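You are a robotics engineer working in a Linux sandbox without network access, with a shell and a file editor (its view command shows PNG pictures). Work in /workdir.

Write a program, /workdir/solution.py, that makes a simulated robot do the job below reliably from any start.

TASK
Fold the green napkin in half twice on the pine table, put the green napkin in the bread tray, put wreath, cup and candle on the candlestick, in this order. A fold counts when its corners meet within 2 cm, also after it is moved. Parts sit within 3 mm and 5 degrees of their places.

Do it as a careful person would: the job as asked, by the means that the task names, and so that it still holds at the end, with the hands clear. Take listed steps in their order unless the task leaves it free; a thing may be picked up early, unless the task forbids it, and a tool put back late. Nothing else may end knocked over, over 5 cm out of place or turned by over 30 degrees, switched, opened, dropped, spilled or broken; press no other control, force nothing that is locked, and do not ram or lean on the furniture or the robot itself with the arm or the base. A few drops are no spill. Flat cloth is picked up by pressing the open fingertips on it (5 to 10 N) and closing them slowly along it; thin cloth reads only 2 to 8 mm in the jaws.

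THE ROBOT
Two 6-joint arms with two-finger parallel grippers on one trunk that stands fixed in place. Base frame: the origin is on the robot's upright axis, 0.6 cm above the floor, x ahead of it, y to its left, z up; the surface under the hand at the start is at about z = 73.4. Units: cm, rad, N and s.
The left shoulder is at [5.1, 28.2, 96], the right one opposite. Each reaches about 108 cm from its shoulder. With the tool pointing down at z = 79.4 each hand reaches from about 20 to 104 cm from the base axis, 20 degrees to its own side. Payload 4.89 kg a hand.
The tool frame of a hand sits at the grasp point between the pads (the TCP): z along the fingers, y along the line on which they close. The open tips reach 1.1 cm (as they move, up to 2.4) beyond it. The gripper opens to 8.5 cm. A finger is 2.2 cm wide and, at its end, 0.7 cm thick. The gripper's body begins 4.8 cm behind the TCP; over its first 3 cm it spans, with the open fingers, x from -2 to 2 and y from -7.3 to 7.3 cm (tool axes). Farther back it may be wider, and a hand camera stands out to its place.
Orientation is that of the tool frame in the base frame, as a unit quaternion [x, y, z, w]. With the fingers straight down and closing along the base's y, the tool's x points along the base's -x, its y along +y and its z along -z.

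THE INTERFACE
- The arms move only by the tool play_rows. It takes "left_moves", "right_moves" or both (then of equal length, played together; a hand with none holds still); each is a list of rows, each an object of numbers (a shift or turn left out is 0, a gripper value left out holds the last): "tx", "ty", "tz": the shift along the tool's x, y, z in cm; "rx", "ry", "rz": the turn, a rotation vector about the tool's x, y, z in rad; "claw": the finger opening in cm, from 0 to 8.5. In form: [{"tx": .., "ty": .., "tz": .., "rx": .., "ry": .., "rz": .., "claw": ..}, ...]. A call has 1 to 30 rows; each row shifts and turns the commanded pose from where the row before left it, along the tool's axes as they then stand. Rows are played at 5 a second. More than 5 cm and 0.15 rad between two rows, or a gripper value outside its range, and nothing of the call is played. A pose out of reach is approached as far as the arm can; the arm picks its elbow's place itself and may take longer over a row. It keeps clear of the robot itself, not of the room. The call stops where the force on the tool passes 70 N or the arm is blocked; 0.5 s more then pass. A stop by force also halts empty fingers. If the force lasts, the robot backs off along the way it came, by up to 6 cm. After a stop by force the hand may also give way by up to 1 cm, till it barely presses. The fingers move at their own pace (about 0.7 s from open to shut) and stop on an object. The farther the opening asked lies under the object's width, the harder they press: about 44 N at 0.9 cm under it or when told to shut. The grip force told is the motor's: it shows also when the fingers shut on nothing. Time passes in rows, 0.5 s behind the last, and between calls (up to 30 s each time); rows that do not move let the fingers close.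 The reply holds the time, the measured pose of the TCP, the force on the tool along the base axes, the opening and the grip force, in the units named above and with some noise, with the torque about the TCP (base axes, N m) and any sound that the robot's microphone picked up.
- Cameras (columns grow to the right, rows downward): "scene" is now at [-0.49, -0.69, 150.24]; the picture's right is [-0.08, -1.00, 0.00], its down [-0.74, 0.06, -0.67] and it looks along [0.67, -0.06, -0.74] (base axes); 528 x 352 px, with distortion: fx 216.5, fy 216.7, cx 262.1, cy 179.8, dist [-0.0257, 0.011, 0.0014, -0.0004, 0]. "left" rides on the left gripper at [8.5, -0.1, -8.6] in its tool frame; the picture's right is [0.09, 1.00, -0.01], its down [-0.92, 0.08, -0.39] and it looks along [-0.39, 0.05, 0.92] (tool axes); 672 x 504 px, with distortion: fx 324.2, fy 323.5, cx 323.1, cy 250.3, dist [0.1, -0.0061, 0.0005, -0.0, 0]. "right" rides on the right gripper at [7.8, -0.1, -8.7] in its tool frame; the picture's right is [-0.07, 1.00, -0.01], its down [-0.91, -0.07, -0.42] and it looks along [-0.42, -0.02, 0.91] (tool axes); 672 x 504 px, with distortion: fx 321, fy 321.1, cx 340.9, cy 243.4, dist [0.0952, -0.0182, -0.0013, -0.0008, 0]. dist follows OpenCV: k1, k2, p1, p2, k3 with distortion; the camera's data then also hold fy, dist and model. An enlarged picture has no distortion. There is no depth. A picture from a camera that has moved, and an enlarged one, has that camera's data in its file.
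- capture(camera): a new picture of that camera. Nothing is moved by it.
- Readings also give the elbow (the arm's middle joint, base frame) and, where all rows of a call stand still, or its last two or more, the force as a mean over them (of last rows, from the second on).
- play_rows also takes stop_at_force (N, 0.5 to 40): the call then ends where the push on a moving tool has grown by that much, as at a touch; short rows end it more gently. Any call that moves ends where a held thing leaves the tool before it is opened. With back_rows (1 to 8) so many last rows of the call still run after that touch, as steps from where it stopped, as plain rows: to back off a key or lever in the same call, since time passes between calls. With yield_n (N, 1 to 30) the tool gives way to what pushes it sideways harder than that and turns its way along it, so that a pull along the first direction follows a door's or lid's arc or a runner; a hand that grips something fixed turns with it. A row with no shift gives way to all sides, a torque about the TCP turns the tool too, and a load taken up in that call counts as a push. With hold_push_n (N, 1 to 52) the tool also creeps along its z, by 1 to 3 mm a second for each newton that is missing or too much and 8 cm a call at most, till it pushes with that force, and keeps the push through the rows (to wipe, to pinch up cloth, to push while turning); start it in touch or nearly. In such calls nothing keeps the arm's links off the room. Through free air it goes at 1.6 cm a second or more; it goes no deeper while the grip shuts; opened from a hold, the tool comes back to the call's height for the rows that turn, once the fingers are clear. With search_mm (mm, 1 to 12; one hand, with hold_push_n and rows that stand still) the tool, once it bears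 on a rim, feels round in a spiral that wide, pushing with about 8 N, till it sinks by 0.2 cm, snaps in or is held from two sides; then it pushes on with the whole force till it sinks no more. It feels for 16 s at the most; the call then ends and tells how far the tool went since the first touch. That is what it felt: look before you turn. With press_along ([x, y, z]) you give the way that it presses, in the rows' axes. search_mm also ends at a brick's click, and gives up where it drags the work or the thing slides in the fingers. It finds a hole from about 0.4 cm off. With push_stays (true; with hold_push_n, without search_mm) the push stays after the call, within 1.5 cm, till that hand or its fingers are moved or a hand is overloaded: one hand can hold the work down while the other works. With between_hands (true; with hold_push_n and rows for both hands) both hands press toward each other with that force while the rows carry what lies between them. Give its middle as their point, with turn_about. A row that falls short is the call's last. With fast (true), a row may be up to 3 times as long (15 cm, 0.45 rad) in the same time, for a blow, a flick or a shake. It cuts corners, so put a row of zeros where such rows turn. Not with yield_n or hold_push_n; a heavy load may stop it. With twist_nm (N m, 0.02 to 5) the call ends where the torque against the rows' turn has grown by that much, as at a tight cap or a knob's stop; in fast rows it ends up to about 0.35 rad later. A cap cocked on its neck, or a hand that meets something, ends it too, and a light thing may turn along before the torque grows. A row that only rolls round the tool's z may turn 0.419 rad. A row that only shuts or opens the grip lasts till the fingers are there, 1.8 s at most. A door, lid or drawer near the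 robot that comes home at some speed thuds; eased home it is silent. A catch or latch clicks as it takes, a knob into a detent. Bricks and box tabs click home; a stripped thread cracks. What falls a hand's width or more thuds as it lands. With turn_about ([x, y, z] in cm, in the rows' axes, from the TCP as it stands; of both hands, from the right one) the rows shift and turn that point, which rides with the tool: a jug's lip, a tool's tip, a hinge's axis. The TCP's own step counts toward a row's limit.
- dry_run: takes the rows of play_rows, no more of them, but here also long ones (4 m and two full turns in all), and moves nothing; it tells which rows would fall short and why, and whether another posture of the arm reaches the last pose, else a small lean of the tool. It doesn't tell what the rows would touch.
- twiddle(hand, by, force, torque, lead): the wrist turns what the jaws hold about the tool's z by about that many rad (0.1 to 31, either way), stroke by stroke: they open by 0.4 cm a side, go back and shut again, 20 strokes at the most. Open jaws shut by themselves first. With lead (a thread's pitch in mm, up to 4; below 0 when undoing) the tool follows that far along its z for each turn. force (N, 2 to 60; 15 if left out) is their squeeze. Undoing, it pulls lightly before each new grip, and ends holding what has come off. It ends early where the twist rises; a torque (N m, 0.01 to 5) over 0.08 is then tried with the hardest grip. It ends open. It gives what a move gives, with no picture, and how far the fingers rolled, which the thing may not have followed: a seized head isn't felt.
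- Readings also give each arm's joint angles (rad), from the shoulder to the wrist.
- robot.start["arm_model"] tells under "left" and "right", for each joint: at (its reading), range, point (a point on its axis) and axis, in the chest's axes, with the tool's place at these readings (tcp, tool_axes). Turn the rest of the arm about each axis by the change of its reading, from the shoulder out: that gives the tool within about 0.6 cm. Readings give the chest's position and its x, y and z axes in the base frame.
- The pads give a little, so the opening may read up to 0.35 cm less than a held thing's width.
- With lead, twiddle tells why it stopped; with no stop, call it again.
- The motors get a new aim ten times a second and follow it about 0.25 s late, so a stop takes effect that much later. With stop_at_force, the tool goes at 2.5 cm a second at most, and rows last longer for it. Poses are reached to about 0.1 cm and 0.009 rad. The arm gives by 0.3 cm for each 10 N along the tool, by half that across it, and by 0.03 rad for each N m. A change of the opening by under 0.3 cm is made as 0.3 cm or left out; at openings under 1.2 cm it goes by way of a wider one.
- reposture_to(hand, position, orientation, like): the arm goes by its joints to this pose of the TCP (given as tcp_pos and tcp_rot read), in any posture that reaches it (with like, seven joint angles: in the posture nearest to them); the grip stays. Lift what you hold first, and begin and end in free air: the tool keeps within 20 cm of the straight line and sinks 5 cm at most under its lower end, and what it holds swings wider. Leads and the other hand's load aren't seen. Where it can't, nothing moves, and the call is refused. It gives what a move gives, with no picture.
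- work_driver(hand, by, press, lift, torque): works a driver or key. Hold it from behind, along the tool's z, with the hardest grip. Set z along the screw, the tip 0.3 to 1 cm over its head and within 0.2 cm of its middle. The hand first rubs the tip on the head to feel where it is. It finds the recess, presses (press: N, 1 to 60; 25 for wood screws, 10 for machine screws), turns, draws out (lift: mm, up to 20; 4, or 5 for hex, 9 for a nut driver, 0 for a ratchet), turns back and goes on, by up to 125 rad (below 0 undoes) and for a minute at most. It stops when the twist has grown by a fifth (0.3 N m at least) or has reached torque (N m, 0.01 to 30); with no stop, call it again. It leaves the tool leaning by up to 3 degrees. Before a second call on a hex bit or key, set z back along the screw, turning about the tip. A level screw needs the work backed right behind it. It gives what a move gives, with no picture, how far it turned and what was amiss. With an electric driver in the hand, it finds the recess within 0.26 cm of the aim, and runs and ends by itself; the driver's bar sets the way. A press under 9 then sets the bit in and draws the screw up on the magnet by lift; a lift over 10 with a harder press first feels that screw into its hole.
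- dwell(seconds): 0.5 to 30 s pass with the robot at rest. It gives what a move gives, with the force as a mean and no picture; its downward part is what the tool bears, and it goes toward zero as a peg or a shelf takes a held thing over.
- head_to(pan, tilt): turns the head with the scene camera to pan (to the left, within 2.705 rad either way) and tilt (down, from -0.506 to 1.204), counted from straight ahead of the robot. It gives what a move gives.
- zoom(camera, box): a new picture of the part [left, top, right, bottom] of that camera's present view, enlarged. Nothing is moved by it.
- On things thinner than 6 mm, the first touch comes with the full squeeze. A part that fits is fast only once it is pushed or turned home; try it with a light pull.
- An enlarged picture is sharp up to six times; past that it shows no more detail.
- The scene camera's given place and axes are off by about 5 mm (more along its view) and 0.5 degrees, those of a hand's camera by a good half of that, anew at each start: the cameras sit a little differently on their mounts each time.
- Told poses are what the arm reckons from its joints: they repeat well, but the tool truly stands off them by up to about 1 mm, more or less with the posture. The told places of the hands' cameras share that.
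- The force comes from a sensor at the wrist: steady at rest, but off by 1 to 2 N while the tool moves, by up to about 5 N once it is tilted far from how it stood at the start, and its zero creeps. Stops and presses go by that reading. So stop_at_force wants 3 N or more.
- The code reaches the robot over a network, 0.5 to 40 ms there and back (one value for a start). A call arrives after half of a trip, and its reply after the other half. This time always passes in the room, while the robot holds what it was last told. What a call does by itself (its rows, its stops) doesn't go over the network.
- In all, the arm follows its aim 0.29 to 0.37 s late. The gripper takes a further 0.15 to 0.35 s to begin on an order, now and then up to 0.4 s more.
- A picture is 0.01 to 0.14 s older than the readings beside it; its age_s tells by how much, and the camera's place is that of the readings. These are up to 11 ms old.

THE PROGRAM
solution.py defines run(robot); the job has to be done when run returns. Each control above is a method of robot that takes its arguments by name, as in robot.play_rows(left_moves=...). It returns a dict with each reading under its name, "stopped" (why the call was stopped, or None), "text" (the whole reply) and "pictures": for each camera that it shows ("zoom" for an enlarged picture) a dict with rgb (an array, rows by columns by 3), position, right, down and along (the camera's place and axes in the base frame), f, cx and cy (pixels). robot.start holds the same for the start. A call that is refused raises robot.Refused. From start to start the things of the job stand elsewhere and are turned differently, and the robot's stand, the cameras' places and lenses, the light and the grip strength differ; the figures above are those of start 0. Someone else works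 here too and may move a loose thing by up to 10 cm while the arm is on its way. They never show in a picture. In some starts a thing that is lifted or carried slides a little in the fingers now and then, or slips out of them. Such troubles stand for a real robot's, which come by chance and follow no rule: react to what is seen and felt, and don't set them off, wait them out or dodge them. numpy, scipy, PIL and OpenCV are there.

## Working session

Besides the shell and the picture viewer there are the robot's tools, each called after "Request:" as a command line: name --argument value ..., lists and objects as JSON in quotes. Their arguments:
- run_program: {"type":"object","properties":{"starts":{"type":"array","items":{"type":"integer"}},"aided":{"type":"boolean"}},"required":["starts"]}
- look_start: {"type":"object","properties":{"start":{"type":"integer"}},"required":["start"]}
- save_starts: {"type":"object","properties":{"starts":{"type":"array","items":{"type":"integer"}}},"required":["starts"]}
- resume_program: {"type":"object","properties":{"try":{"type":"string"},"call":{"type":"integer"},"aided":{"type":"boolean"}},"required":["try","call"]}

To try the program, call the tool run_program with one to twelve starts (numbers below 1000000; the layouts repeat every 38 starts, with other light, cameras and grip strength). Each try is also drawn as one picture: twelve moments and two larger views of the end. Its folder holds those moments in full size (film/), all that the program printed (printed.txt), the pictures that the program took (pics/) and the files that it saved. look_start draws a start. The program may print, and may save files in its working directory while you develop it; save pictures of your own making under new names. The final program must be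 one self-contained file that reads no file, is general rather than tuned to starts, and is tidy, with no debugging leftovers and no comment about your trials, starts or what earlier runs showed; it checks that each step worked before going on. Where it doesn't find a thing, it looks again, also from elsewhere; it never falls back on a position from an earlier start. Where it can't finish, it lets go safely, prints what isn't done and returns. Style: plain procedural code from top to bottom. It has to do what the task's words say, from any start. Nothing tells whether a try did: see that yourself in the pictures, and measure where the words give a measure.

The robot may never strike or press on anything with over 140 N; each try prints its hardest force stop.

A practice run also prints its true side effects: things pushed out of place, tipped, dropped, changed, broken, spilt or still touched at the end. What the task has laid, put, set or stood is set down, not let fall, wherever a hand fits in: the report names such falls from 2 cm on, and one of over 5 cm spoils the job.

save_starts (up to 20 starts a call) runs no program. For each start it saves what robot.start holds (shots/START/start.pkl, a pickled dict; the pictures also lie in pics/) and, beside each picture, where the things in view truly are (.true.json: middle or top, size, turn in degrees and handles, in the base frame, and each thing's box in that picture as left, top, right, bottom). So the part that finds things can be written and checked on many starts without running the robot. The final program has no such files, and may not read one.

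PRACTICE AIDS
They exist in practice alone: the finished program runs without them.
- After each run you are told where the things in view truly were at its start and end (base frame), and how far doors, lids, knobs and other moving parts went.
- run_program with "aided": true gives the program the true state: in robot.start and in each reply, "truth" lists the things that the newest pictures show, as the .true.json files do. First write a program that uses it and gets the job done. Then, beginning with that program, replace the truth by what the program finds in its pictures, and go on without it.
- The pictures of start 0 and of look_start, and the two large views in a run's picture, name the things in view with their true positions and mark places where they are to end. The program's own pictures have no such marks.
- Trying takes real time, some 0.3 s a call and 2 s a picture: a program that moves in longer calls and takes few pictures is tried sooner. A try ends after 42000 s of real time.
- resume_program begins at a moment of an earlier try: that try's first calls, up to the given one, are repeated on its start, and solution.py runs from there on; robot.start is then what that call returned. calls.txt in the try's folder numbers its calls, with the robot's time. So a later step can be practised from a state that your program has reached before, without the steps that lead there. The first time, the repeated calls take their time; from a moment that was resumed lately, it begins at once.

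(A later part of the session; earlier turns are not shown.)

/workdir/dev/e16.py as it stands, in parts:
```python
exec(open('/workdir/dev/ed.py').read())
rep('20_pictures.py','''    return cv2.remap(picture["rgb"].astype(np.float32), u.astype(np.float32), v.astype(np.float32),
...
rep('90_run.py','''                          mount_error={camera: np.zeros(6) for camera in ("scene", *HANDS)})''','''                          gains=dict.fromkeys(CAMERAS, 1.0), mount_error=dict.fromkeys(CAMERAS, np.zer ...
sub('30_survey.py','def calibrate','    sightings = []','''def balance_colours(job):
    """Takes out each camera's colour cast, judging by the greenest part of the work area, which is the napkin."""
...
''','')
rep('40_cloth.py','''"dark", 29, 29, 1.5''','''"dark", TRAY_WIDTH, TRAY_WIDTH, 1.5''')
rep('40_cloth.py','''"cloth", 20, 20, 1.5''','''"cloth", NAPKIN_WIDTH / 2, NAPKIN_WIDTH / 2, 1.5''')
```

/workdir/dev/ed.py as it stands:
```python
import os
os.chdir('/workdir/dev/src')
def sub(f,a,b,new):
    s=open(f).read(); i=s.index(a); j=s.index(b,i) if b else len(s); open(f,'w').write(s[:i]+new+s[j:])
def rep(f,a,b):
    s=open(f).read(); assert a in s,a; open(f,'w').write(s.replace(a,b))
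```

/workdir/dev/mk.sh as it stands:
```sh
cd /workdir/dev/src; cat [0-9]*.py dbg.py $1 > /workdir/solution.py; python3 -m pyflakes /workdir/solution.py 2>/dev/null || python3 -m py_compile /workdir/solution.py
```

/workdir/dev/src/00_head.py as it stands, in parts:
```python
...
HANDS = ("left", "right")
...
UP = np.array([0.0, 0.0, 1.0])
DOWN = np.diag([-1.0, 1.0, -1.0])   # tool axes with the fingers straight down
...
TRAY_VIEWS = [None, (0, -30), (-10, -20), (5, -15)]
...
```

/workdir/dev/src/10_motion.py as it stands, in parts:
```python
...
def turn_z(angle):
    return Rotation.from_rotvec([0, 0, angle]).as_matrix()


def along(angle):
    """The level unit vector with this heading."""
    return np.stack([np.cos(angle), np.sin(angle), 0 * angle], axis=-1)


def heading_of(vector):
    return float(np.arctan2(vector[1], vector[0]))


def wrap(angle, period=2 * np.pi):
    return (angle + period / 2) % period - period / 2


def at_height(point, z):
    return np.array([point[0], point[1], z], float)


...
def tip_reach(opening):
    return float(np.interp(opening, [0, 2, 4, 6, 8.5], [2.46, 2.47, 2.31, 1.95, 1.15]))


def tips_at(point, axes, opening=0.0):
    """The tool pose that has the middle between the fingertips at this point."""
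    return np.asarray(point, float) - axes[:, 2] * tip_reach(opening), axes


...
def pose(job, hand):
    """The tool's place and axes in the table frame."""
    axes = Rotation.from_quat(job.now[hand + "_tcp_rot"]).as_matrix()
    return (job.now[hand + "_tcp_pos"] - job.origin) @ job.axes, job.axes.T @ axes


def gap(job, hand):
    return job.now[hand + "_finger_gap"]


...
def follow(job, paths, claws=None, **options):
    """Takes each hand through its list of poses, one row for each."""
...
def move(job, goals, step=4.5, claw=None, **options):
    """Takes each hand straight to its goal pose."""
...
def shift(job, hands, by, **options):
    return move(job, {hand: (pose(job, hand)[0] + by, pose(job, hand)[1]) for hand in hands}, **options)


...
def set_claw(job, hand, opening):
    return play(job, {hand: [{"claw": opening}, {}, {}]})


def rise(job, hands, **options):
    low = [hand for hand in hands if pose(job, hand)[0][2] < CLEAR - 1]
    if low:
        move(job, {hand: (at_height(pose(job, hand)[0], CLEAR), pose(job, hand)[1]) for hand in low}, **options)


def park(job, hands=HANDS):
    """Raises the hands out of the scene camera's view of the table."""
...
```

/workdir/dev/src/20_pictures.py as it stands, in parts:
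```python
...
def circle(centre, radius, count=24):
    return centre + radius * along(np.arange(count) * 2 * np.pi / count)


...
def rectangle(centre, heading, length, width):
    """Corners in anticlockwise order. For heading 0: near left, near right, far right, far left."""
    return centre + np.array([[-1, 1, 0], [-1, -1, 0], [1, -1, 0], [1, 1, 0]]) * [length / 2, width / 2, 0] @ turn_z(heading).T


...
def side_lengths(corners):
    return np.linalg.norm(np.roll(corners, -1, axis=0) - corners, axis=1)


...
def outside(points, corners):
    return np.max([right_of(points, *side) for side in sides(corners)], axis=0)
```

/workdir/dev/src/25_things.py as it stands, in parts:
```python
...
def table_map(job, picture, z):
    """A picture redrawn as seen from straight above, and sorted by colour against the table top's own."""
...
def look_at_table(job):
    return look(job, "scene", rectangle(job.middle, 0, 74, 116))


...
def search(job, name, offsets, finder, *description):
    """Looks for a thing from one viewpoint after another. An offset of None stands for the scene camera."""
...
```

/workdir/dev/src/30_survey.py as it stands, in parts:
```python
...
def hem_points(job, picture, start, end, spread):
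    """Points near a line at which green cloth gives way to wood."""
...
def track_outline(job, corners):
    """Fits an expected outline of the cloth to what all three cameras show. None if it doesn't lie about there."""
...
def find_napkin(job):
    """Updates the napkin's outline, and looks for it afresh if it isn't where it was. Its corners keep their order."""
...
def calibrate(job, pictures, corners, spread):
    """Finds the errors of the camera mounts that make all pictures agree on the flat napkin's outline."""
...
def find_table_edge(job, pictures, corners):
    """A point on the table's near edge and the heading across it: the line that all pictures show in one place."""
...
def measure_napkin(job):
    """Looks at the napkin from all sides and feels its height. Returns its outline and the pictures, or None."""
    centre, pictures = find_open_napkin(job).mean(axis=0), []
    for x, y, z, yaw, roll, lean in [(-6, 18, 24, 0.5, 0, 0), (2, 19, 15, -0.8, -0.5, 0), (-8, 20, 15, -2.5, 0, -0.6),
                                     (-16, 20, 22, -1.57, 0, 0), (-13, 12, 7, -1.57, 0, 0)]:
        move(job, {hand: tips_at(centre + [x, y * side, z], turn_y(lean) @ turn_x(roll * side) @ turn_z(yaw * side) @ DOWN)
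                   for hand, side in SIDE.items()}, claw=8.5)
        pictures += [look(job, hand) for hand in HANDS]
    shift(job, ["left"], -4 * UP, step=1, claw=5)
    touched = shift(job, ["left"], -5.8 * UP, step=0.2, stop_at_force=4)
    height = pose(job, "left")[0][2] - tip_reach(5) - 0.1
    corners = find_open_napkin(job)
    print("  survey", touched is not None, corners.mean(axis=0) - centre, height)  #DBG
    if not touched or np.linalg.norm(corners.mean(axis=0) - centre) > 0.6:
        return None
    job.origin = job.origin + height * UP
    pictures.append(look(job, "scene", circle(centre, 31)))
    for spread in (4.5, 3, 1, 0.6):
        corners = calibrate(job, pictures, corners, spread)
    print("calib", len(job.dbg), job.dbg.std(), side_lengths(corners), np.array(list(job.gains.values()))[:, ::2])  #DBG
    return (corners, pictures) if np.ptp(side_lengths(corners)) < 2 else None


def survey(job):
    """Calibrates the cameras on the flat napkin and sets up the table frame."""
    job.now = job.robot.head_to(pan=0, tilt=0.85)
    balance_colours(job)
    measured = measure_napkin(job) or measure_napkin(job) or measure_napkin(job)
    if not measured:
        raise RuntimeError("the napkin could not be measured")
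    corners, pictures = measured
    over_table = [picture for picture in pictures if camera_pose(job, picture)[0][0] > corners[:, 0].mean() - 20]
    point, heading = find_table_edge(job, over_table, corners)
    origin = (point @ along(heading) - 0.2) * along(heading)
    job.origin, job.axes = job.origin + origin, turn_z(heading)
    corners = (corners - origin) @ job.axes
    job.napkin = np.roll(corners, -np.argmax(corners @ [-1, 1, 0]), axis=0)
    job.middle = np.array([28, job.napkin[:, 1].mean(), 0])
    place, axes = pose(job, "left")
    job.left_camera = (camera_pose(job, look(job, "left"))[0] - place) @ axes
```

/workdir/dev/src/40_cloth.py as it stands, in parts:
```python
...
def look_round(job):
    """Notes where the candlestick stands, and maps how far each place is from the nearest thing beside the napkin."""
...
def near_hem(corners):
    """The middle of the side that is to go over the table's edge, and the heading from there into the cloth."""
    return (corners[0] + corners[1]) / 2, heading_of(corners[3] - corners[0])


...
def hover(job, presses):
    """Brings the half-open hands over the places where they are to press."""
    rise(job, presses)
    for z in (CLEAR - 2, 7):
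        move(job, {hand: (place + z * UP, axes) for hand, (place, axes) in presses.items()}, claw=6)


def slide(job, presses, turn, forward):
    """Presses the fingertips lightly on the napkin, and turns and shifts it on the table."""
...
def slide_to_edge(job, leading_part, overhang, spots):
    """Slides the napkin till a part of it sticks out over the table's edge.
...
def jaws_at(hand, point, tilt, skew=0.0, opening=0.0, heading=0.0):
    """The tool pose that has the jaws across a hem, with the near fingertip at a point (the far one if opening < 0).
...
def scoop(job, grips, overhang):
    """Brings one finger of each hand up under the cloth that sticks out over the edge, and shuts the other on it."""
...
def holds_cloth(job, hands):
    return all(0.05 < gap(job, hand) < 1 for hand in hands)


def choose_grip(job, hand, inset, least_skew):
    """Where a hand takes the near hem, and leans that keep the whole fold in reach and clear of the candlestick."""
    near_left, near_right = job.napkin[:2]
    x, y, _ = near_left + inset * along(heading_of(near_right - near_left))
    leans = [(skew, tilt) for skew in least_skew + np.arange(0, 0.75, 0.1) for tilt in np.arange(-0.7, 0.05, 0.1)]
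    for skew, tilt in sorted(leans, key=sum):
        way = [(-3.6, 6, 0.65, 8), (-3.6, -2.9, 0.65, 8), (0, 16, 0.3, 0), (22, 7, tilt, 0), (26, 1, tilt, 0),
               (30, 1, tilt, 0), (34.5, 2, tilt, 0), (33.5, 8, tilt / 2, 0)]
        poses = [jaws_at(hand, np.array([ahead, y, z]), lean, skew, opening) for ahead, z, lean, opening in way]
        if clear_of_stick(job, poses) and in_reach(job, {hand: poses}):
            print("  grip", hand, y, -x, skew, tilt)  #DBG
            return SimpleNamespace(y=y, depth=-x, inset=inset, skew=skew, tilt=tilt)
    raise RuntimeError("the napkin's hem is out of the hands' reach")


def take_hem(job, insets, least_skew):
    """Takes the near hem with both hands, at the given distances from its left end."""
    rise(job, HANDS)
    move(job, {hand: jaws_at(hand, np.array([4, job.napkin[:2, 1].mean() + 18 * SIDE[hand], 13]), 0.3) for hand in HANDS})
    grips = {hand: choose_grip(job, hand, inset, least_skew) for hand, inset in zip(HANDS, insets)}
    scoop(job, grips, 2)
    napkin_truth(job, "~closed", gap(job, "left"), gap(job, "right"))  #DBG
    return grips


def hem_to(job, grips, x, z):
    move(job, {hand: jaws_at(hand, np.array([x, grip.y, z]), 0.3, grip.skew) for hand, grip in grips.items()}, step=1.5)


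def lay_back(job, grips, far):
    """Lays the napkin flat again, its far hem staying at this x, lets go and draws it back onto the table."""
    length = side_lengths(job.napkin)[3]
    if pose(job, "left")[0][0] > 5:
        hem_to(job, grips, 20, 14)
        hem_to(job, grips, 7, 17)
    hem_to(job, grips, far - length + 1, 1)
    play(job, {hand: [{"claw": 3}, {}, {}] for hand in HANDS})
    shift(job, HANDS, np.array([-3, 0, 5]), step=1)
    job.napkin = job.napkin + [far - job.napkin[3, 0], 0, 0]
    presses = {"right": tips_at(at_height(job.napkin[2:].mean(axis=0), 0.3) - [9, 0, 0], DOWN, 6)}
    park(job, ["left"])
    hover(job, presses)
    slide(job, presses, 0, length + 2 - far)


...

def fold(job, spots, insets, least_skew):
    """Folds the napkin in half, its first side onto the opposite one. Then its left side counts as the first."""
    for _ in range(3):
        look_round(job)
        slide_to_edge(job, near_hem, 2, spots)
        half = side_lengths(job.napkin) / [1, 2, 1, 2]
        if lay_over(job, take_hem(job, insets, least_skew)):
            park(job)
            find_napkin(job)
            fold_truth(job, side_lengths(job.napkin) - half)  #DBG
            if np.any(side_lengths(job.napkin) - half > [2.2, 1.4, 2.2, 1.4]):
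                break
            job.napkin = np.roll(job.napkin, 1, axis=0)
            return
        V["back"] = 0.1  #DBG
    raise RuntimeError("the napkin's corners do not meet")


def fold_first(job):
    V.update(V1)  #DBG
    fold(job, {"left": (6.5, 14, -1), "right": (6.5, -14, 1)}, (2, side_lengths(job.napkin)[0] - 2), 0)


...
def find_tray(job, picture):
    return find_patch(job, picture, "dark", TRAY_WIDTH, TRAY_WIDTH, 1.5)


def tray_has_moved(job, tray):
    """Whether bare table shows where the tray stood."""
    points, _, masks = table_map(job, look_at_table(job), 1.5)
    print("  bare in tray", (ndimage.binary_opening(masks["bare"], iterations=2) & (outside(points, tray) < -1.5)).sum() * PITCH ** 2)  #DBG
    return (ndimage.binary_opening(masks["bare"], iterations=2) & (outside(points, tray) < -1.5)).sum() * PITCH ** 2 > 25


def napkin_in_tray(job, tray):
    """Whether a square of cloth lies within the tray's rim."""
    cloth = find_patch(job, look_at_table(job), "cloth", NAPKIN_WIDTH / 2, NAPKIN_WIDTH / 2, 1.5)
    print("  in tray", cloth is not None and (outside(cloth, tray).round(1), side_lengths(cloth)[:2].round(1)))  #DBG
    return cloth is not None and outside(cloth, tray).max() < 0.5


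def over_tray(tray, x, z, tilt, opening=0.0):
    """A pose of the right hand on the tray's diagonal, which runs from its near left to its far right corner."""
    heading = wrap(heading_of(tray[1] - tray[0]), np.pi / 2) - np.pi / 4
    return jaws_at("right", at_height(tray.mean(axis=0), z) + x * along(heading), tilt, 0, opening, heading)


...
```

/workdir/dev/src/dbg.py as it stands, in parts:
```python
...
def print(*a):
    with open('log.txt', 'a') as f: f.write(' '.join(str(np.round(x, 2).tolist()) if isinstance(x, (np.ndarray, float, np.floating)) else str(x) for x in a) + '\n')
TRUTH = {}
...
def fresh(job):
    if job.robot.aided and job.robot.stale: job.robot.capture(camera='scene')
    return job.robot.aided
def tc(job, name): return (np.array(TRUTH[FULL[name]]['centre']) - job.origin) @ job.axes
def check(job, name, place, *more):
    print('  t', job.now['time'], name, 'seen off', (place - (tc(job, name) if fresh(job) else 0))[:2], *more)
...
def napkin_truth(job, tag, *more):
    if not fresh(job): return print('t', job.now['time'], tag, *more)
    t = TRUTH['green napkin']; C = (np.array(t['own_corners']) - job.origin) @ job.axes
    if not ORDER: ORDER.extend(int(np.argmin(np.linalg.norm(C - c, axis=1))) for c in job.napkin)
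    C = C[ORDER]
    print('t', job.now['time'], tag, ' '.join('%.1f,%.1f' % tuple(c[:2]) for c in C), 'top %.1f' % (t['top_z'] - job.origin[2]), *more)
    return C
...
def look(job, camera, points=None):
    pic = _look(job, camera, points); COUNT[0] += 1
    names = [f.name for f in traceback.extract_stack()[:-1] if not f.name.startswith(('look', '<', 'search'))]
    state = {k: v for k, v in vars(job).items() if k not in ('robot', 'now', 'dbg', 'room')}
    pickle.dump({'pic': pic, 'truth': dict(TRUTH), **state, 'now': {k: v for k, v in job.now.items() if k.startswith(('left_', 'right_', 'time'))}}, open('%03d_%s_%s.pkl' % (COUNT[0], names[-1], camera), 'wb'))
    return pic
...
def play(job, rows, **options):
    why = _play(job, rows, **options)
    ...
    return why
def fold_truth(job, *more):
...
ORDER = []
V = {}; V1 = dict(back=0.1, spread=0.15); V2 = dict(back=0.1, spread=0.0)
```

```bash
cd /workdir/dev && cat > e17.py <<'E'
exec(open('/workdir/dev/ed.py').read())
rep('30_survey.py','''    pictures.append(look(job, "scene", circle(centre, 31)))
    for spread in (4.5, 3, 1, 0.6):
        corners = calibrate(job, pictures, corners, spread)''','''    overview = look(job, "scene", circle(centre, 31))
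    for spread in (4.5, 3, 1, 0.6):
        corners = calibrate(job, [*pictures, overview], corners, spread)''')
sub('30_survey.py','    over_table =','    origin = (point','''    point, heading = find_table_edge(job, pictures, corners)
''')
rep('30_survey.py',"Returns its outline and the pictures, or None","Returns its outline and the hands' pictures, or None")
sub('40_cloth.py','def choose_grip','    leans = ','''def on_hem(left_end, right_end, inset):
    """The point of a hem that lies this far from its left end, or from its right end if the inset is negative."""
    return (left_end if inset > 0 else right_end) + inset * along(heading_of(right_end - left_end))


def choose_grip(job, hand, inset, least_skew):
    """Where a hand takes the near hem, and leans that keep the whole fold in reach and clear of the candlestick."""
    x, y, _ = on_hem(*job.napkin[:2], inset)
''')
rep('40_cloth.py','''"""Takes the near hem with both hands, at the given distances from its left end."""''','''"""Takes the near hem with both hands."""''')
sub('40_cloth.py','def lay_back','def fold(job','''def lift_hem(job, grips):
    """Holds the hem up over the table's edge, unfolding it if it was laid over."""
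    if pose(job, "left")[0][0] > 20:
        hem_to(job, grips, 20, 14)
        hem_to(job, grips, 7, 17)
    hem_to(job, grips, 0, 16)


def lay_back(job, grips):
    """Lays the lifted hem down again, lets go, and draws the whole napkin back onto the table."""
    hem_to(job, grips, -6, 1)
    play(job, {hand: [{"claw": 3}, {}, {}] for hand in HANDS})
    shift(job, HANDS, np.array([-3, 0, 5]), step=1)
    park(job)
    points, _, masks = table_map(job, look_at_table(job), 0.1)
    lying = masks["cloth"] & (outside(points, job.napkin) < -1)
    job.napkin = job.napkin - [job.napkin[:, 0].max() - points[lying, 0].max(initial=15), 0, 0]
    for _ in range(3):
        presses = {"right": tips_at(at_height(job.napkin[2:].mean(axis=0), 0.3) - [14, 0, 0], DOWN, 6)}
        hover(job, presses)
        slide(job, presses, 0, 5 - job.napkin[:, 0].min())
        park(job)
        find_napkin(job)
        napkin_truth(job, "drawn back", job.napkin[:, :2].round(1), job.dbg)  #DBG
        if job.napkin[:, 0].min() > 2:
            return


def over_hem(hand, grip, lower, x, z, tilt, opening=0.0):
    """The pose that holds the upper hem x past the far hem of the lower half, with a share of the grip's tilt."""
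    point = on_hem(lower[3], lower[2], grip.inset) + (x - grip.depth - 0.1) * along(near_hem(lower)[1])
    return jaws_at(hand, at_height(point, z), tilt * grip.tilt, grip.skew, -opening)


def hem_misses(job, grips, far_hem):
    """By how much each hand's camera sees the lower hem ahead of the upper one, which reaches into its fingers."""
    misses = []
    for hand, grip in grips.items():
        place, axes = pose(job, hand)
        ahead = hem_points(job, look(job, hand), *far_hem, 3.5) - place - tip_reach(0) * axes[:, 2]
        ahead = ahead[np.abs(ahead[:, 1]) < 8, 0]
        misses.append(np.median(ahead) - grip.depth - 0.8 if len(ahead) else 0.0)
        print("  hem ahead", hand, len(ahead), misses[-1])  #DBG
    return np.array(misses)


def lay_over(job, grips):
    """Lays the held hem on the far one and lets go. Returns False, with the napkin flat again, if a hand loses it."""
    aim = 0.0
    for _ in range(3):
        if holds_cloth(job, HANDS):
            lift_hem(job, grips)
        width, length = side_lengths(job.napkin)[2:]
        lower = track_outline(job, rectangle(job.napkin.mean(axis=0) + [1, 0, 0], near_hem(job.napkin)[1], length / 2, width))
        napkin_truth(job, "~lifted", lower is not None and lower[2:, :2].round(1), job.dbg)  #DBG
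        if V.pop("drop", 0): set_claw(job, "right", 3); play(job, {"right": [{"tz": -2}] * 2}); set_claw(job, "right", 0)  #DBG
        if lower is None or not holds_cloth(job, HANDS):
            lay_back(job, grips)
            return False
        bad = V.pop("bad", 0); aim += bad  #DBG
        arc = [(8.75 * (share + np.sin(share * np.pi / 2) - 2), 1.1 + 7.95 * (1 - share + np.cos(share * np.pi / 2)),
                min(1.5 * share, 1)) for share in np.arange(1, 21) / 20]
        way = [(x + aim, z, tilt) for x, z, tilt in arc] + [(x, 1.1, 1) for x in np.linspace(aim, 3, 4)[1:]]
        move(job, {hand: over_hem(hand, grip, lower, aim - 17.5, 17, 0) for hand, grip in grips.items()}, step=1.5)
        follow(job, {hand: [over_hem(hand, grip, lower, *point) for point in way] for hand, grip in grips.items()})
        napkin_truth(job, "~laid")  #DBG
        folded = lower + 3.5 * along(near_hem(lower)[1])   # pulling the crease tight draws the lower half along
        misses = hem_misses(job, grips, folded[2:])
        if np.abs(misses).max() < 2.2:
            break
        aim -= bad  #DBG
        aim += 0.25 * misses.mean()
    stroke = [(3, 1.1), (3, 1.1), (3, 1.1), (3.5, 1.1), (4.2, 1.1), (5, 1.1), (6, 1.3), (7, 2.1)]
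    way = [(3, 1.1, 1, 0.75)] + [(x, z, 1, 1.5) for x, z in stroke]
    follow(job, {hand: [over_hem(hand, grip, lower, *point) for point in way] for hand, grip in grips.items()}, 1.5)
    move(job, {hand: over_hem(hand, grip, lower, 6, 8, 0.5) for hand, grip in grips.items()})
    job.napkin = folded
    return True


''')
rep('40_cloth.py','''        V["back"] = 0.1  #DBG
''','')
rep('40_cloth.py','(2, side_lengths(job.napkin)[0] - 2), 0)','(2, -2), 0)')
sub('40_cloth.py','def over_tray',None,'''def on_diagonal(tray, x, z):
    """A point over the tray's diagonal, which runs from its near left to its far right corner, and that heading."""
    heading = wrap(heading_of(tray[1] - tray[0]), np.pi / 2) - np.pi / 4
    return at_height(tray.mean(axis=0), z) + x * along(heading), heading


def over_tray(tray, x, z, tilt, opening=0.0):
    point, heading = on_diagonal(tray, x, z)
    return jaws_at("right", point, tilt, 0, opening, heading)


def lay_in_tray(job, tray):
    """Lets the hanging napkin down in the tray's far corner, draws it out along the diagonal and lets go."""
    for _ in range(4):
        move(job, {"right": over_tray(tray, 15, 30, 0.1)}, step=2.5)
        if not holds_cloth(job, ["right"]):
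            return
        seen = find_tray(job, look_at_table(job))
        if seen is not None:
            tray = seen
        check(job, "tray", tray.mean(axis=0), seen is not None, side_lengths(tray)[:2])  #DBG
        for point in [(15, 30, 0.1), (15, 26, 0.1), (-6.5, 4.5, 0.7), (-9.8, 1.5, 0.7)]:
            move(job, {"right": over_tray(tray, *point)}, step=1.5)
        if not tray_has_moved(job, tray):
            break
    napkin_truth(job, "~laid")  #DBG
    stroke = [(0, 1.5), (0, 1.5), (0.5, 1.5), (1.2, 1.5), (2, 1.7), (3, 2.3), (4, 3.5), (5, 6.5)]
    way = [(-9.8, 1.5, 0.7, 0.7)] + [(-9.8 - back, z, 0.7, 1.5) for back, z in stroke]
    follow(job, {"right": [over_tray(tray, *point) for point in way]}, 1.5)
    fold_truth(job)  #DBG
    corner, heading = on_diagonal(tray, -10.8, 7)
    move(job, {"right": tips_at(corner, turn_z(heading) @ DOWN)}, claw=0)
    shift(job, ["right"], -6.2 * UP, step=0.5, stop_at_force=4)   # pats the corners flat
    rise(job, ["right"])


def put_in_tray(job):
    """Carries the folded napkin by its four corners, so that they stay together."""
    for _ in range(4):
        tray = search(job, "tray", TRAY_VIEWS, find_tray)
        park(job)
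        if napkin_in_tray(job, tray):
            look(job, "scene", tray); fold_truth(job); check(job, "napkin", tc(job, "tray") if fresh(job) else 0 * UP)  #DBG
            job.napkin = tray
            return
        look_round(job)
        slide_to_edge(job, near_corner, 3, {"right": (9.5, 0, np.pi / 2)})
        y = job.napkin[0, 1]
        scoop(job, {"right": SimpleNamespace(y=y, skew=0)}, 3)
        napkin_truth(job, "closed", gap(job, "right"))  #DBG
        if holds_cloth(job, ["right"]):
            move(job, {"right": jaws_at("right", np.array([8, y, 30]), 0.2)}, step=2)
            lay_in_tray(job, tray)
    raise RuntimeError("the napkin does not lie in the tray")
''')
rep('dbg.py',"V1 = dict(back=0.1, spread=0.15); V2 = dict(back=0.1, spread=0.0)","V1 = {}; V2 = {}")
E
python3 e17.py; grep -n "def lay_over" -B3 -A3 src/40_cloth.py | head -20; grep -n "~lifted\|~laid\|~closed\|at edge" /workdir/runs/027_start{16,21,33}/log.txt | cut -c20-200
```

```text
199-    return np.array(misses)
200-
201-
202:def lay_over(job, grips):
203-    """Lays the held hem on the far one and lets go. Returns False, with the napkin flat again, if a hand loses it."""
204-    aim = 0.0
205-    for _ in range(3):
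tart16/log.txt:7:t 40.8 at edge -2.2,17.5 -1.8,-21.6 38.2,-21.3 37.7,18.7 top 0.2 1
tart16/log.txt:10:t 52.0 ~closed -1.1,17.0 -0.8,-21.0 38.2,-21.3 37.6,18.7 top 2.2 0.16 0.16
tart16/log.txt:11:t 54.9 ~lifted -0.7,17.0 -0.4,-21.0 29.5,-21.4 29.1,18.6 top 17.9 [[29.5, -21.4], [29.2, 18.7]] [37, 50, 77, 50]
tart16/log.txt:12:t 62.7 ~laid 31.0,17.7 31.6,-20.5 33.3,-21.0 32.6,18.9 top 2.8
tart16/log.txt:21:t 86.1 at edge -0.6,8.3 37.3,6.8 37.9,7.9 -2.0,8.5 top 0.7 1
tart16/log.txt:24:t 100.2 ~closed -0.2,8.1 36.7,7.4 37.2,8.6 -0.8,8.0 top 2.4 0.16 0.16
tart16/log.txt:25:t 103.1 ~lifted -0.3,8.2 27.9,7.5 28.4,8.8 -0.6,8.1 top 18.1 [[28.9, -11.1], [28.4, 8.9]] [35, 67, 96, 71]
tart16/log.txt:26:t 110.6 ~laid 29.4,8.5 30.9,7.8 31.3,9.1 30.0,8.4 top 3.2
tart16/log.txt:35:t 139.5 at edge -1.9,-1.9 -1.9,-0.8 -3.2,-1.4 -2.3,-1.7 top 2.0 1
tart16/log.txt:39:t 167.6 ~laid 17.7,-31.6 18.4,-30.8 17.6,-30.8 17.6,-31.5 top 4.1
tart21/log.txt:7:t 40.1 at edge -1.8,26.0 -1.6,-14.0 38.3,-13.9 38.1,26.1 top 0.2 1
tart21/log.txt:10:t 51.9 ~closed -0.8,25.7 -0.7,-13.3 38.5,-13.8 38.2,26.1 top 1.9 0.16 0.16
tart21/log.txt:11:t 54.8 ~lifted -0.5,25.6 -0.3,-13.5 29.7,-13.9 29.4,26.1 top 17.8 [[29.6, -13.9], [29.5, 26.1]] [40, 55, 74, 36]
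tart21/log.txt:12:t 62.5 ~laid 31.4,25.9 31.7,-13.5 33.1,-13.9 32.4,26.2 top 2.4
tart21/log.txt:21:t 84.6 at edge -1.6,15.8 37.4,15.5 38.0,16.0 -1.9,16.0 top 0.8 1
tart21/log.txt:24:t 98.2 ~closed -0.6,15.5 37.5,13.9 38.1,14.6 -0.8,15.7 top 2.3 0.16 0.16
tart21/log.txt:25:t 101.1 ~lifted -0.4,15.6 28.3,14.8 28.8,15.6 -0.5,15.7 top 18.1 [[28.8, -4.3], [28.7, 15.7]] [34, 62, 92, 83]
tart21/log.txt:26:t 108.6 ~laid 30.4,15.0 30.8,15.1 31.1,15.9 30.6,15.2 top 3.4
tart21/log.txt:35:t 135.5 at edge -2.3,5.8 -2.2,5.8 -3.1,5.5 -2.6,5.8 top 2.7 1
tart21/log.txt:39:t 162.7 ~laid 8.9,-22.0 9.0,-22.2 8.6,-21.9 8.7,-21.8 top 4.8
tart33/log.txt:7:t 39.2 at edge -1.9,12.3 -1.6,-27.7 38.4,-27.3 38.0,12.7 top 0.1 1
tart33/log.txt:10:t 51.4 ~closed -0.4,12.0 -0.9,-26.8 38.3,-27.4 38.2,12.6 top 2.0 0.16 0.16
tart33/log.txt:11:t 54.3 ~lifted -0.2,12.1 -0.6,-26.7 29.4,-28.1 29.7,11.9 top 17.7 [[29.3, -28.1], [29.7, 11.9]] [36, 36, 70, 45]
tart33/log.txt:12:t 62.1 ~laid 31.2,11.9 31.6,-27.1 32.5,-28.0 32.7,12.0 top 2.5
tart33/log.txt:21:t 84.4 at edge -1.6,2.6 37.4,2.2 38.1,2.6 -1.9,3.6 top 0.9 1
tart33/log.txt:24:t 97.9 ~closed -1.0,2.3 36.7,2.0 37.5,2.4 -0.7,3.0 top 2.7 0.16 0.16
tart33/log.txt:25:t 100.8 ~lifted -0.6,2.4 28.0,2.5 28.7,3.0 -0.5,3.1 top 18.5 [[28.5, -17.1], [28.6, 3.0]] [39, 68, 95, 67]
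tart33/log.txt:26:t 108.4 ~laid 30.9,1.9 31.2,2.3 31.7,2.9 30.7,2.6 top 3.7
tart33/log.txt:37:t 141.6 at edge -2.2,-5.3 -2.0,-6.0 -2.8,-6.1 -2.3,-6.2 top 2.9 2
tart33/log.txt:41:t 168.9 ~laid 17.7,-35.9 17.5,-36.3 17.1,-36.3 16.9,-36.5 top 5.1
```

```bash
cd /workdir/dev && cat > e18.py <<'E'
exec(open('/workdir/dev/ed.py').read())
sub('40_cloth.py','def lift_hem','def fold_first','''def lay_back(job, grips):
    """Lays the hem down again, lets go, and draws the whole napkin back onto the table."""
    hem_to(job, grips, max(job.napkin[0, 0] + 2, -7), 1)
    play(job, {hand: [{"claw": 3}, {}, {}] for hand in HANDS})
    shift(job, HANDS, np.array([-3, 0, 5]), step=1)
    for _ in range(3):
        park(job)
        find_napkin(job)
        napkin_truth(job, "drawn back", job.napkin[:, :2].round(1), job.dbg)  #DBG
        if job.napkin[:, 0].min() > 2:
            return
        presses = {"right": tips_at(at_height([0.1, 0.1, 0.4, 0.4] @ job.napkin, 0.3), DOWN, 6)}
        hover(job, presses)
        slide(job, presses, -near_hem(job.napkin)[1], 4 - job.napkin[:, 0].min())


def over_hem(hand, grip, lower, x, z, tilt, opening=0.0):
    """The pose that holds the upper hem x past the far hem of the lower half, with a share of the grip's tilt."""
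    point = on_hem(lower[3], lower[2], grip.inset - 0.15 * np.sign(grip.inset))
    point = at_height(point, z) + (x - grip.depth - 0.1) * along(near_hem(lower)[1])
    return jaws_at(hand, point, tilt * grip.tilt, grip.skew, -opening)


def carry_hem(job, grips, lower, way, claw=None):
    follow(job, {hand: [over_hem(hand, grip, lower, *point) for point in way] for hand, grip in grips.items()}, claw)


def hem_misses(job, grips, far_hem):
    """By how much each hand's camera sees the lower hem ahead of the upper one, which reaches into its fingers."""
    misses = []
    for hand, grip in grips.items():
        place, axes = pose(job, hand)
        ahead = hem_points(job, look(job, hand), *far_hem, 3.5) - place - tip_reach(0) * axes[:, 2]
        ahead = ahead[np.abs(ahead[:, 1]) < 8, 0]
        misses.append(np.median(ahead) - grip.depth - 0.8 if len(ahead) else 0.0)
        print("  hem ahead", hand, len(ahead), misses[-1])  #DBG
    return np.array(misses)


def lay_over(job, grips):
    """Lays the held hem on the far one and lets go. Returns False if a hand has lost it."""
    if not holds_cloth(job, HANDS):
        return False
    job.napkin = job.napkin - [9, 0, 0]   # lifting the hem draws the rest along
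    aim = 0.0
    for attempt in range(3):
        for x, z in [(20, 14), (7, 17), (0, 16)] if attempt else [(0, 16)]:
            hem_to(job, grips, x, z)
        lower = track_outline(job, (job.napkin + job.napkin[[3, 2, 2, 3]]) / 2)
        napkin_truth(job, "~lifted", lower is not None and lower[2:, :2].round(1), job.dbg)  #DBG
        if V.pop("drop", 0): set_claw(job, "right", 3); play(job, {"right": [{"tz": -2}] * 2}); set_claw(job, "right", 0)  #DBG
        if lower is None or not holds_cloth(job, HANDS):
            return False
        bad = V.pop("bad", 0); aim += bad  #DBG
        arc = [(aim + 8.75 * (share + np.sin(share * np.pi / 2) - 2), 1.1 + 7.95 * (1 - share + np.cos(share * np.pi / 2)),
                min(1.5 * share, 1)) for share in np.arange(21) / 20]
        move(job, {hand: over_hem(hand, grip, lower, *arc[0]) for hand, grip in grips.items()}, step=1.5)
        carry_hem(job, grips, lower, arc[1:] + [(x, 1.1, 1) for x in np.linspace(aim, 3, 4)[1:]])
        napkin_truth(job, "~laid")  #DBG
        folded = lower + 3.5 * along(near_hem(lower)[1])   # the last stretch pulls the crease tight and the napkin along
        misses = hem_misses(job, grips, folded[2:])
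        if np.abs(misses).max() < 2.2 and holds_cloth(job, HANDS):
            break
        aim -= bad  #DBG
        aim += 0.25 * misses.mean()
    stroke = [(3, 1.1), (3, 1.1), (3, 1.1), (3.5, 1.1), (4.2, 1.1), (5, 1.1), (6, 1.3), (7, 2.1)]
    carry_hem(job, grips, lower, [(3, 1.1, 1, 0.75)] + [(x, z, 1, 1.5) for x, z in stroke], 1.5)
    move(job, {hand: over_hem(hand, grip, lower, 6, 8, 0.5) for hand, grip in grips.items()})
    job.napkin = folded
    return True


def fold(job, spots, insets, least_skew):
    """Folds the napkin in half, its first side onto the opposite one. Then its left side counts as the first."""
    half = side_lengths(job.napkin) / [1, 2, 1, 2]
    for _ in range(3):
        look_round(job)
        slide_to_edge(job, near_hem, 2, spots)
        grips = take_hem(job, insets, least_skew)
        if lay_over(job, grips):
            break
        lay_back(job, grips)
    park(job)
    find_napkin(job)
    fold_truth(job, side_lengths(job.napkin) - half)  #DBG
    if np.any(side_lengths(job.napkin) - half > [2.2, 1.4, 2.2, 1.4]):
        raise RuntimeError("the napkin's corners do not meet")
    job.napkin = np.roll(job.napkin, 1, axis=0)


''')
E
python3 e18.py; cat > p4.py <<'E'

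def variant(job):
    c = TRUTH['green napkin']['centre'][:2] if job.robot.aided else [0, 0]
    LAY=[[70.9, -5.0], [61.0, -8.6], [56.6, -6.2], [63.4, -2.4], [62.1, -0.1], [53.4, 5.3], [60.6, -7.3], [69.4, 1.2], [60.2, -3.7], [59.6, 4.9], [63.7, 0.3], [57.2, -4.5], [64.5, 8.7], [77.2, 5.5], [64.3, 5.0], [65.1, -1.2], [69.9, -9.0], [62.5, -3.6], [64.2, -1.8], [71.9, -10.3], [58.7, 8.0], [53.4, 6.7], [69.6, -4.9], [69.9, -6.3], [59.3, 2.8], [60.9, 0.0], [72.8, 15.9], [61.3, -5.6], [66.6, 4.6], [73.0, -4.9], [50.6, 8.1], [62.3, -12.4], [58.7, -5.6], [58.6, -10.3], [71.6, 2.3], [68.0, -6.0], [69.2, 2.9], [63.1, -9.3]]
    n = int(np.argmin(np.linalg.norm(np.array(LAY) - c, axis=1)))
    if job.robot.aided:
        if n == 8: V1.update(bad=-3.1)
        if n == 3: V1.update(drop=1)
        if n == 7: V2.update(bad=2.6)
    print('variant', n, V1, V2)
E
sh mk.sh ../p4.py
```

```text
(no output)
```

Request:
run_program --starts '[14,26,8,3,7,18,22,0]' --aided true

```text
start 14: the program ran to its end; ended at 223 s after 265 calls; force stops 0; side effects: none; picture: runs/029_start14/film.png
truly, at the start (base frame, cm): green napkin middle [64.3, 5.0, 73.3], its own corners [[43.7, 24.3, 73.3], [45.0, -15.6, 73.3], [84.9, -14.4, 73.3], [83.6, 25.6, 73.3]], 100% lying open; pine table top [74.3, -44.5, 73.3], turned 179.0 degrees; bread tray top [69.8, -31.5, 73.8], turned -99.0 degrees; brass candlestick middle [89.1, 32.9, 77.9], turned -72.0 degrees; leaf wreath middle [59.5, 36.1, 74.0], turned -85.0 degrees; drip cup middle [74.2, 30.2, 74.0], turned -152.0 degrees; red candle middle [47.0, 39.5, 74.6], turned 87.0 degrees; candle rest middle [47.0, 39.8, 73.8], turned -93.0 degrees; bread tray middle [69.8, -31.5, 74.4], turned -99.0 degrees
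truly, at the end (base frame, cm): green napkin middle [58.1, 6.2, 73.5], its own corners [[38.4, 15.0, 75.5], [76.5, 14.8, 73.3], [75.9, 13.1, 73.3], [37.2, 7.7, 72.7]], 43% lying open; pine table top [74.3, -44.5, 73.3], turned 179.0 degrees; bread tray top [64.3, -26.6, 73.8], turned -94.0 degrees; brass candlestick middle [89.1, 32.9, 77.9], turned -72.0 degrees; leaf wreath middle [59.5, 36.1, 74.0], turned -85.0 degrees; drip cup middle [74.2, 30.2, 74.0], turned -152.0 degrees; red candle middle [47.0, 39.5, 74.6], turned 87.0 degrees

start 26: the program ran to its end; ended at 317 s after 335 calls; force stops 0; side effects: none; picture: runs/029_start26/film.png
truly, at the start (base frame, cm): green napkin middle [72.8, 15.9, 74.0], its own corners [[50.2, 32.9, 74.0], [55.7, -6.7, 74.0], [95.3, -1.2, 74.0], [89.8, 38.4, 74.0]], 100% lying open; pine table top [86.8, -31.8, 74.0], turned -174.0 degrees; bread tray top [72.8, -20.9, 74.6], turned -80.0 degrees; brass candlestick middle [81.7, 47.7, 78.7], turned -17.0 degrees; leaf wreath middle [63.4, 51.7, 74.7], turned -80.0 degrees; drip cup middle [70.6, 43.3, 74.7], turned -86.0 degrees; red candle middle [47.7, 45.7, 75.3], turned 101.0 degrees; candle rest middle [47.7, 46.0, 74.5], turned -79.0 degrees; bread tray middle [72.8, -20.9, 75.3], turned -80.0 degrees
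truly, at the end (base frame, cm): green napkin middle [71.6, -21.1, 75.3], its own corners [[63.0, -13.3, 75.1], [63.1, -14.0, 75.0], [62.7, -13.8, 74.6], [62.6, -13.1, 75.4]], 23% lying open; pine table top [86.8, -31.8, 74.0], turned -174.0 degrees; bread tray top [72.8, -20.9, 74.6], turned -80.0 degrees; brass candlestick middle [81.7, 47.7, 78.7], turned -17.0 degrees; leaf wreath middle [81.7, 47.6, 75.7], turned -80.0 degrees; drip cup middle [81.8, 47.8, 81.7], turned -86.0 degrees; red candle middle [81.7, 47.7, 88.0], turned -44.0 degrees

start 8: the program ran to its end; ended at 359 s after 363 calls; force stops 0; side effects: none; picture: runs/029_start8/film.png
truly, at the start (base frame, cm): green napkin middle [60.2, -3.7, 73.1], its own corners [[40.8, 16.9, 73.1], [39.6, -23.1, 73.1], [79.6, -24.3, 73.1], [80.8, 15.7, 73.1]], 100% lying open; pine table top [63.8, -54.5, 73.1], turned 178.0 degrees; bread tray top [46.1, -41.5, 73.6], turned -92.0 degrees; brass candlestick middle [71.4, 28.1, 77.9], turned 180.0 degrees; leaf wreath middle [52.5, 34.1, 73.8], turned 159.0 degrees; drip cup middle [50.6, 20.5, 73.8], turned -99.0 degrees; red candle middle [36.8, 28.1, 74.5], turned 99.0 degrees; door lever middle [104.5, 56.0, 101.1], turned to -0.0 degrees (shut 0.0, open 40.0); candle rest middle [36.7, 28.5, 73.6], turned -81.0 degrees
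truly, at the end (base frame, cm): green napkin middle [45.2, -41.4, 74.1], its own corners [[37.9, -32.0, 73.7], [37.9, -33.3, 73.8], [37.8, -33.3, 73.7], [37.5, -31.9, 74.1]], 24% lying open; pine table top [63.8, -54.5, 73.1], turned 178.0 degrees; bread tray top [46.1, -41.5, 73.6], turned -92.0 degrees; brass candlestick middle [71.4, 28.1, 77.9], turned 180.0 degrees; leaf wreath middle [71.4, 28.1, 74.8], turned 159.0 degrees; drip cup middle [71.3, 28.1, 81.0], turned -99.0 degrees; red candle middle [71.4, 28.2, 87.3], turned -54.0 degrees
truly, parts that move: door lever turns from 0 (shut) to 40 (open) degrees: -0 at the start, -0 to -0 on the way, -0 at the end

start 3: the program ran to its end; ended at 152 s after 166 calls; force stops 0; side effects: none; picture: runs/029_start3/film.png
truly, at the start (base frame, cm): green napkin middle [63.4, -2.4, 73.5], its own corners [[45.8, 19.7, 73.5], [41.2, -20.0, 73.5], [81.0, -24.6, 73.5], [85.5, 15.2, 73.5]], 100% lying open; pine table top [67.5, -54.2, 73.5], turned 173.0 degrees; bread tray top [57.4, -39.8, 74.1], turned -91.0 degrees; brass candlestick middle [83.8, 23.2, 78.4], turned 4.0 degrees; leaf wreath middle [59.1, 29.4, 74.3], turned -88.0 degrees; drip cup middle [71.7, 23.6, 74.3], turned -130.0 degrees; red candle middle [49.2, 32.6, 74.9], turned 88.0 degrees; candle rest middle [49.2, 32.9, 74.0], turned -92.0 degrees; bread tray middle [57.4, -39.8, 74.8], turned -91.0 degrees
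truly, at the end (base frame, cm): green napkin middle [56.2, -0.3, 73.6], its own corners [[40.7, 20.6, 73.6], [34.2, -15.9, 71.2], [72.5, -23.2, 73.5], [78.8, 16.3, 73.5]], 99% lying open; pine table top [67.5, -54.2, 73.5], turned 173.0 degrees; bread tray top [57.4, -39.8, 74.1], turned -91.0 degrees; brass candlestick middle [83.8, 23.2, 78.4], turned 4.0 degrees; leaf wreath middle [59.1, 29.4, 74.3], turned -88.0 degrees; drip cup middle [71.7, 23.6, 74.3], turned -130.0 degrees; red candle middle [49.2, 32.6, 74.9], turned 88.0 degrees

start 7: the program ran to its end; ended at 308 s after 328 calls; force stops 0; side effects: none; picture: runs/029_start7/film.png
truly, at the start (base frame, cm): green napkin middle [69.4, 1.2, 73.8], its own corners [[50.2, 21.9, 73.8], [48.6, -18.1, 73.8], [88.6, -19.6, 73.8], [90.1, 20.4, 73.8]], 100% lying open; pine table top [78.8, -48.8, 73.8], turned 177.0 degrees; bread tray top [64.5, -33.3, 74.3], turned -92.0 degrees; brass candlestick middle [87.5, 32.9, 78.6], turned 81.0 degrees; leaf wreath middle [70.1, 36.6, 74.5], turned -77.0 degrees; drip cup middle [65.9, 27.6, 74.5], turned -22.0 degrees; red candle middle [55.2, 32.1, 75.1], turned -169.0 degrees; candle rest middle [55.8, 31.6, 74.3], turned -26.0 degrees; bread tray middle [64.5, -33.3, 75.0], turned -92.0 degrees
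truly, at the end (base frame, cm): green napkin middle [63.4, -33.1, 75.0], its own corners [[56.6, -23.5, 74.6], [56.2, -24.6, 74.5], [55.8, -24.0, 74.4], [56.0, -24.2, 74.6]], 23% lying open; pine table top [78.8, -48.8, 73.8], turned 177.0 degrees; bread tray top [64.5, -33.3, 74.3], turned -92.0 degrees; brass candlestick middle [87.5, 32.9, 78.6], turned 81.0 degrees; leaf wreath middle [87.4, 32.8, 75.5], turned -74.0 degrees; drip cup middle [87.6, 32.9, 81.6], turned -22.0 degrees; red candle middle [87.5, 32.9, 88.0], turned -63.0 degrees
truly, parts that move: door lever turns from 0 (shut) to 40 (open) degrees: -0 at the start, -0 to -0 on the way, -0 at the end

start 18: the program ran to its end; ended at 324 s after 327 calls; force stops 0; side effects: none; picture: runs/029_start18/film.png
truly, at the start (base frame, cm): green napkin middle [64.2, -1.8, 74.1], its own corners [[45.1, 19.1, 74.1], [43.3, -20.9, 74.1], [83.3, -22.7, 74.1], [85.1, 17.3, 74.1]], 100% lying open; pine table top [69.8, -51.3, 74.0], turned 177.0 degrees; bread tray top [56.4, -36.5, 74.6], turned -95.0 degrees; brass candlestick middle [78.8, 26.4, 78.8], turned 177.0 degrees; leaf wreath middle [56.5, 38.5, 74.8], turned 56.0 degrees; drip cup middle [59.3, 25.5, 74.8], turned -88.0 degrees; red candle middle [47.2, 31.6, 75.3], turned 170.0 degrees; candle rest middle [47.8, 32.3, 74.6], turned -43.0 degrees; bread tray middle [56.4, -36.5, 75.3], turned -95.0 degrees
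truly, at the end (base frame, cm): green napkin middle [55.6, -36.0, 75.2], its own corners [[48.3, -26.7, 75.4], [48.6, -26.5, 75.1], [48.3, -25.9, 75.2], [48.1, -26.9, 75.4]], 24% lying open; pine table top [69.8, -51.3, 74.0], turned 177.0 degrees; bread tray top [56.4, -36.5, 74.6], turned -95.0 degrees; brass candlestick middle [78.8, 26.4, 78.8], turned 177.0 degrees; leaf wreath middle [79.0, 26.5, 75.8], turned 56.0 degrees; drip cup middle [78.7, 26.4, 81.9], turned -93.0 degrees; red candle middle [78.8, 26.4, 88.2], turned -64.0 degrees

start 22: the program ran to its end; ended at 314 s after 304 calls; force stops 0; side effects: none; picture: runs/029_start22/film.png
truly, at the start (base frame, cm): green napkin middle [69.6, -4.9, 74.5], its own corners [[51.4, 16.7, 74.5], [48.0, -23.1, 74.5], [87.9, -26.5, 74.5], [91.2, 13.4, 74.5]], 100% lying open; pine table top [70.5, -56.5, 74.5], turned 174.0 degrees; bread tray top [54.6, -42.6, 75.1], turned -100.0 degrees; brass candlestick middle [89.5, 26.6, 79.3], turned 67.0 degrees; leaf wreath middle [77.7, 27.3, 75.2], turned -104.0 degrees; drip cup middle [63.4, 21.1, 75.2], turned -101.0 degrees; red candle middle [55.6, 28.2, 75.7], turned -28.0 degrees; candle rest middle [56.9, 29.4, 75.0], turned -73.0 degrees; bread tray middle [54.6, -42.6, 75.7], turned -100.0 degrees
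truly, at the end (base frame, cm): green napkin middle [53.5, -42.6, 75.5], its own corners [[47.9, -32.2, 75.6], [47.1, -32.7, 75.5], [47.5, -32.2, 75.5], [46.7, -32.7, 75.5]], 24% lying open; pine table top [70.5, -56.5, 74.5], turned 174.0 degrees; bread tray top [54.6, -42.6, 75.1], turned -100.0 degrees; brass candlestick middle [89.5, 26.6, 79.3], turned 66.0 degrees; leaf wreath middle [89.6, 26.6, 76.2], turned -106.0 degrees; drip cup middle [89.4, 26.6, 82.4], turned -101.0 degrees; red candle middle [89.4, 26.6, 88.7], turned -28.0 degrees
truly, parts that move: door lever turns from 0 (shut) to 40 (open) degrees: -0 at the start, -0 to -0 on the way, -0 at the end

start 0: the program ran to its end; ended at 305 s after 316 calls; force stops 0; side effects: none; picture: runs/029_start0/film.png
truly, at the start (base frame, cm): green napkin middle [70.9, -5.0, 73.5], its own corners [[51.1, 15.1, 73.5], [50.8, -24.9, 73.5], [90.8, -25.2, 73.5], [91.1, 14.8, 73.5]], 100% lying open; pine table top [77.3, -55.2, 73.4], turned 177.0 degrees; bread tray top [60.7, -39.4, 74.1], turned -92.0 degrees; brass candlestick middle [91.0, 24.1, 78.3], turned -118.0 degrees; leaf wreath middle [70.6, 32.0, 74.2], turned -85.0 degrees; drip cup middle [74.2, 22.1, 74.2], turned -80.0 degrees; red candle middle [57.7, 27.0, 74.9], turned 93.0 degrees; candle rest middle [57.6, 27.4, 74.0], turned -82.0 degrees; bread tray middle [60.7, -39.4, 74.8], turned -92.0 degrees
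truly, at the end (base frame, cm): green napkin middle [59.7, -38.9, 74.8], its own corners [[51.9, -30.4, 74.6], [52.5, -30.0, 74.4], [52.0, -29.4, 74.5], [52.0, -29.9, 74.7]], 23% lying open; pine table top [77.3, -55.2, 73.4], turned 177.0 degrees; bread tray top [60.7, -39.4, 74.1], turned -92.0 degrees; brass candlestick middle [91.0, 24.1, 78.3], turned -118.0 degrees; leaf wreath middle [90.9, 24.1, 75.2], turned -84.0 degrees; drip cup middle [91.0, 24.0, 81.5], turned -80.0 degrees; red candle middle [91.0, 24.1, 87.9], turned -56.0 degrees
truly, parts that move: door lever turns from 0 (shut) to 40 (open) degrees: -0 at the start, -0 to -0 on the way, -0 at the end
```

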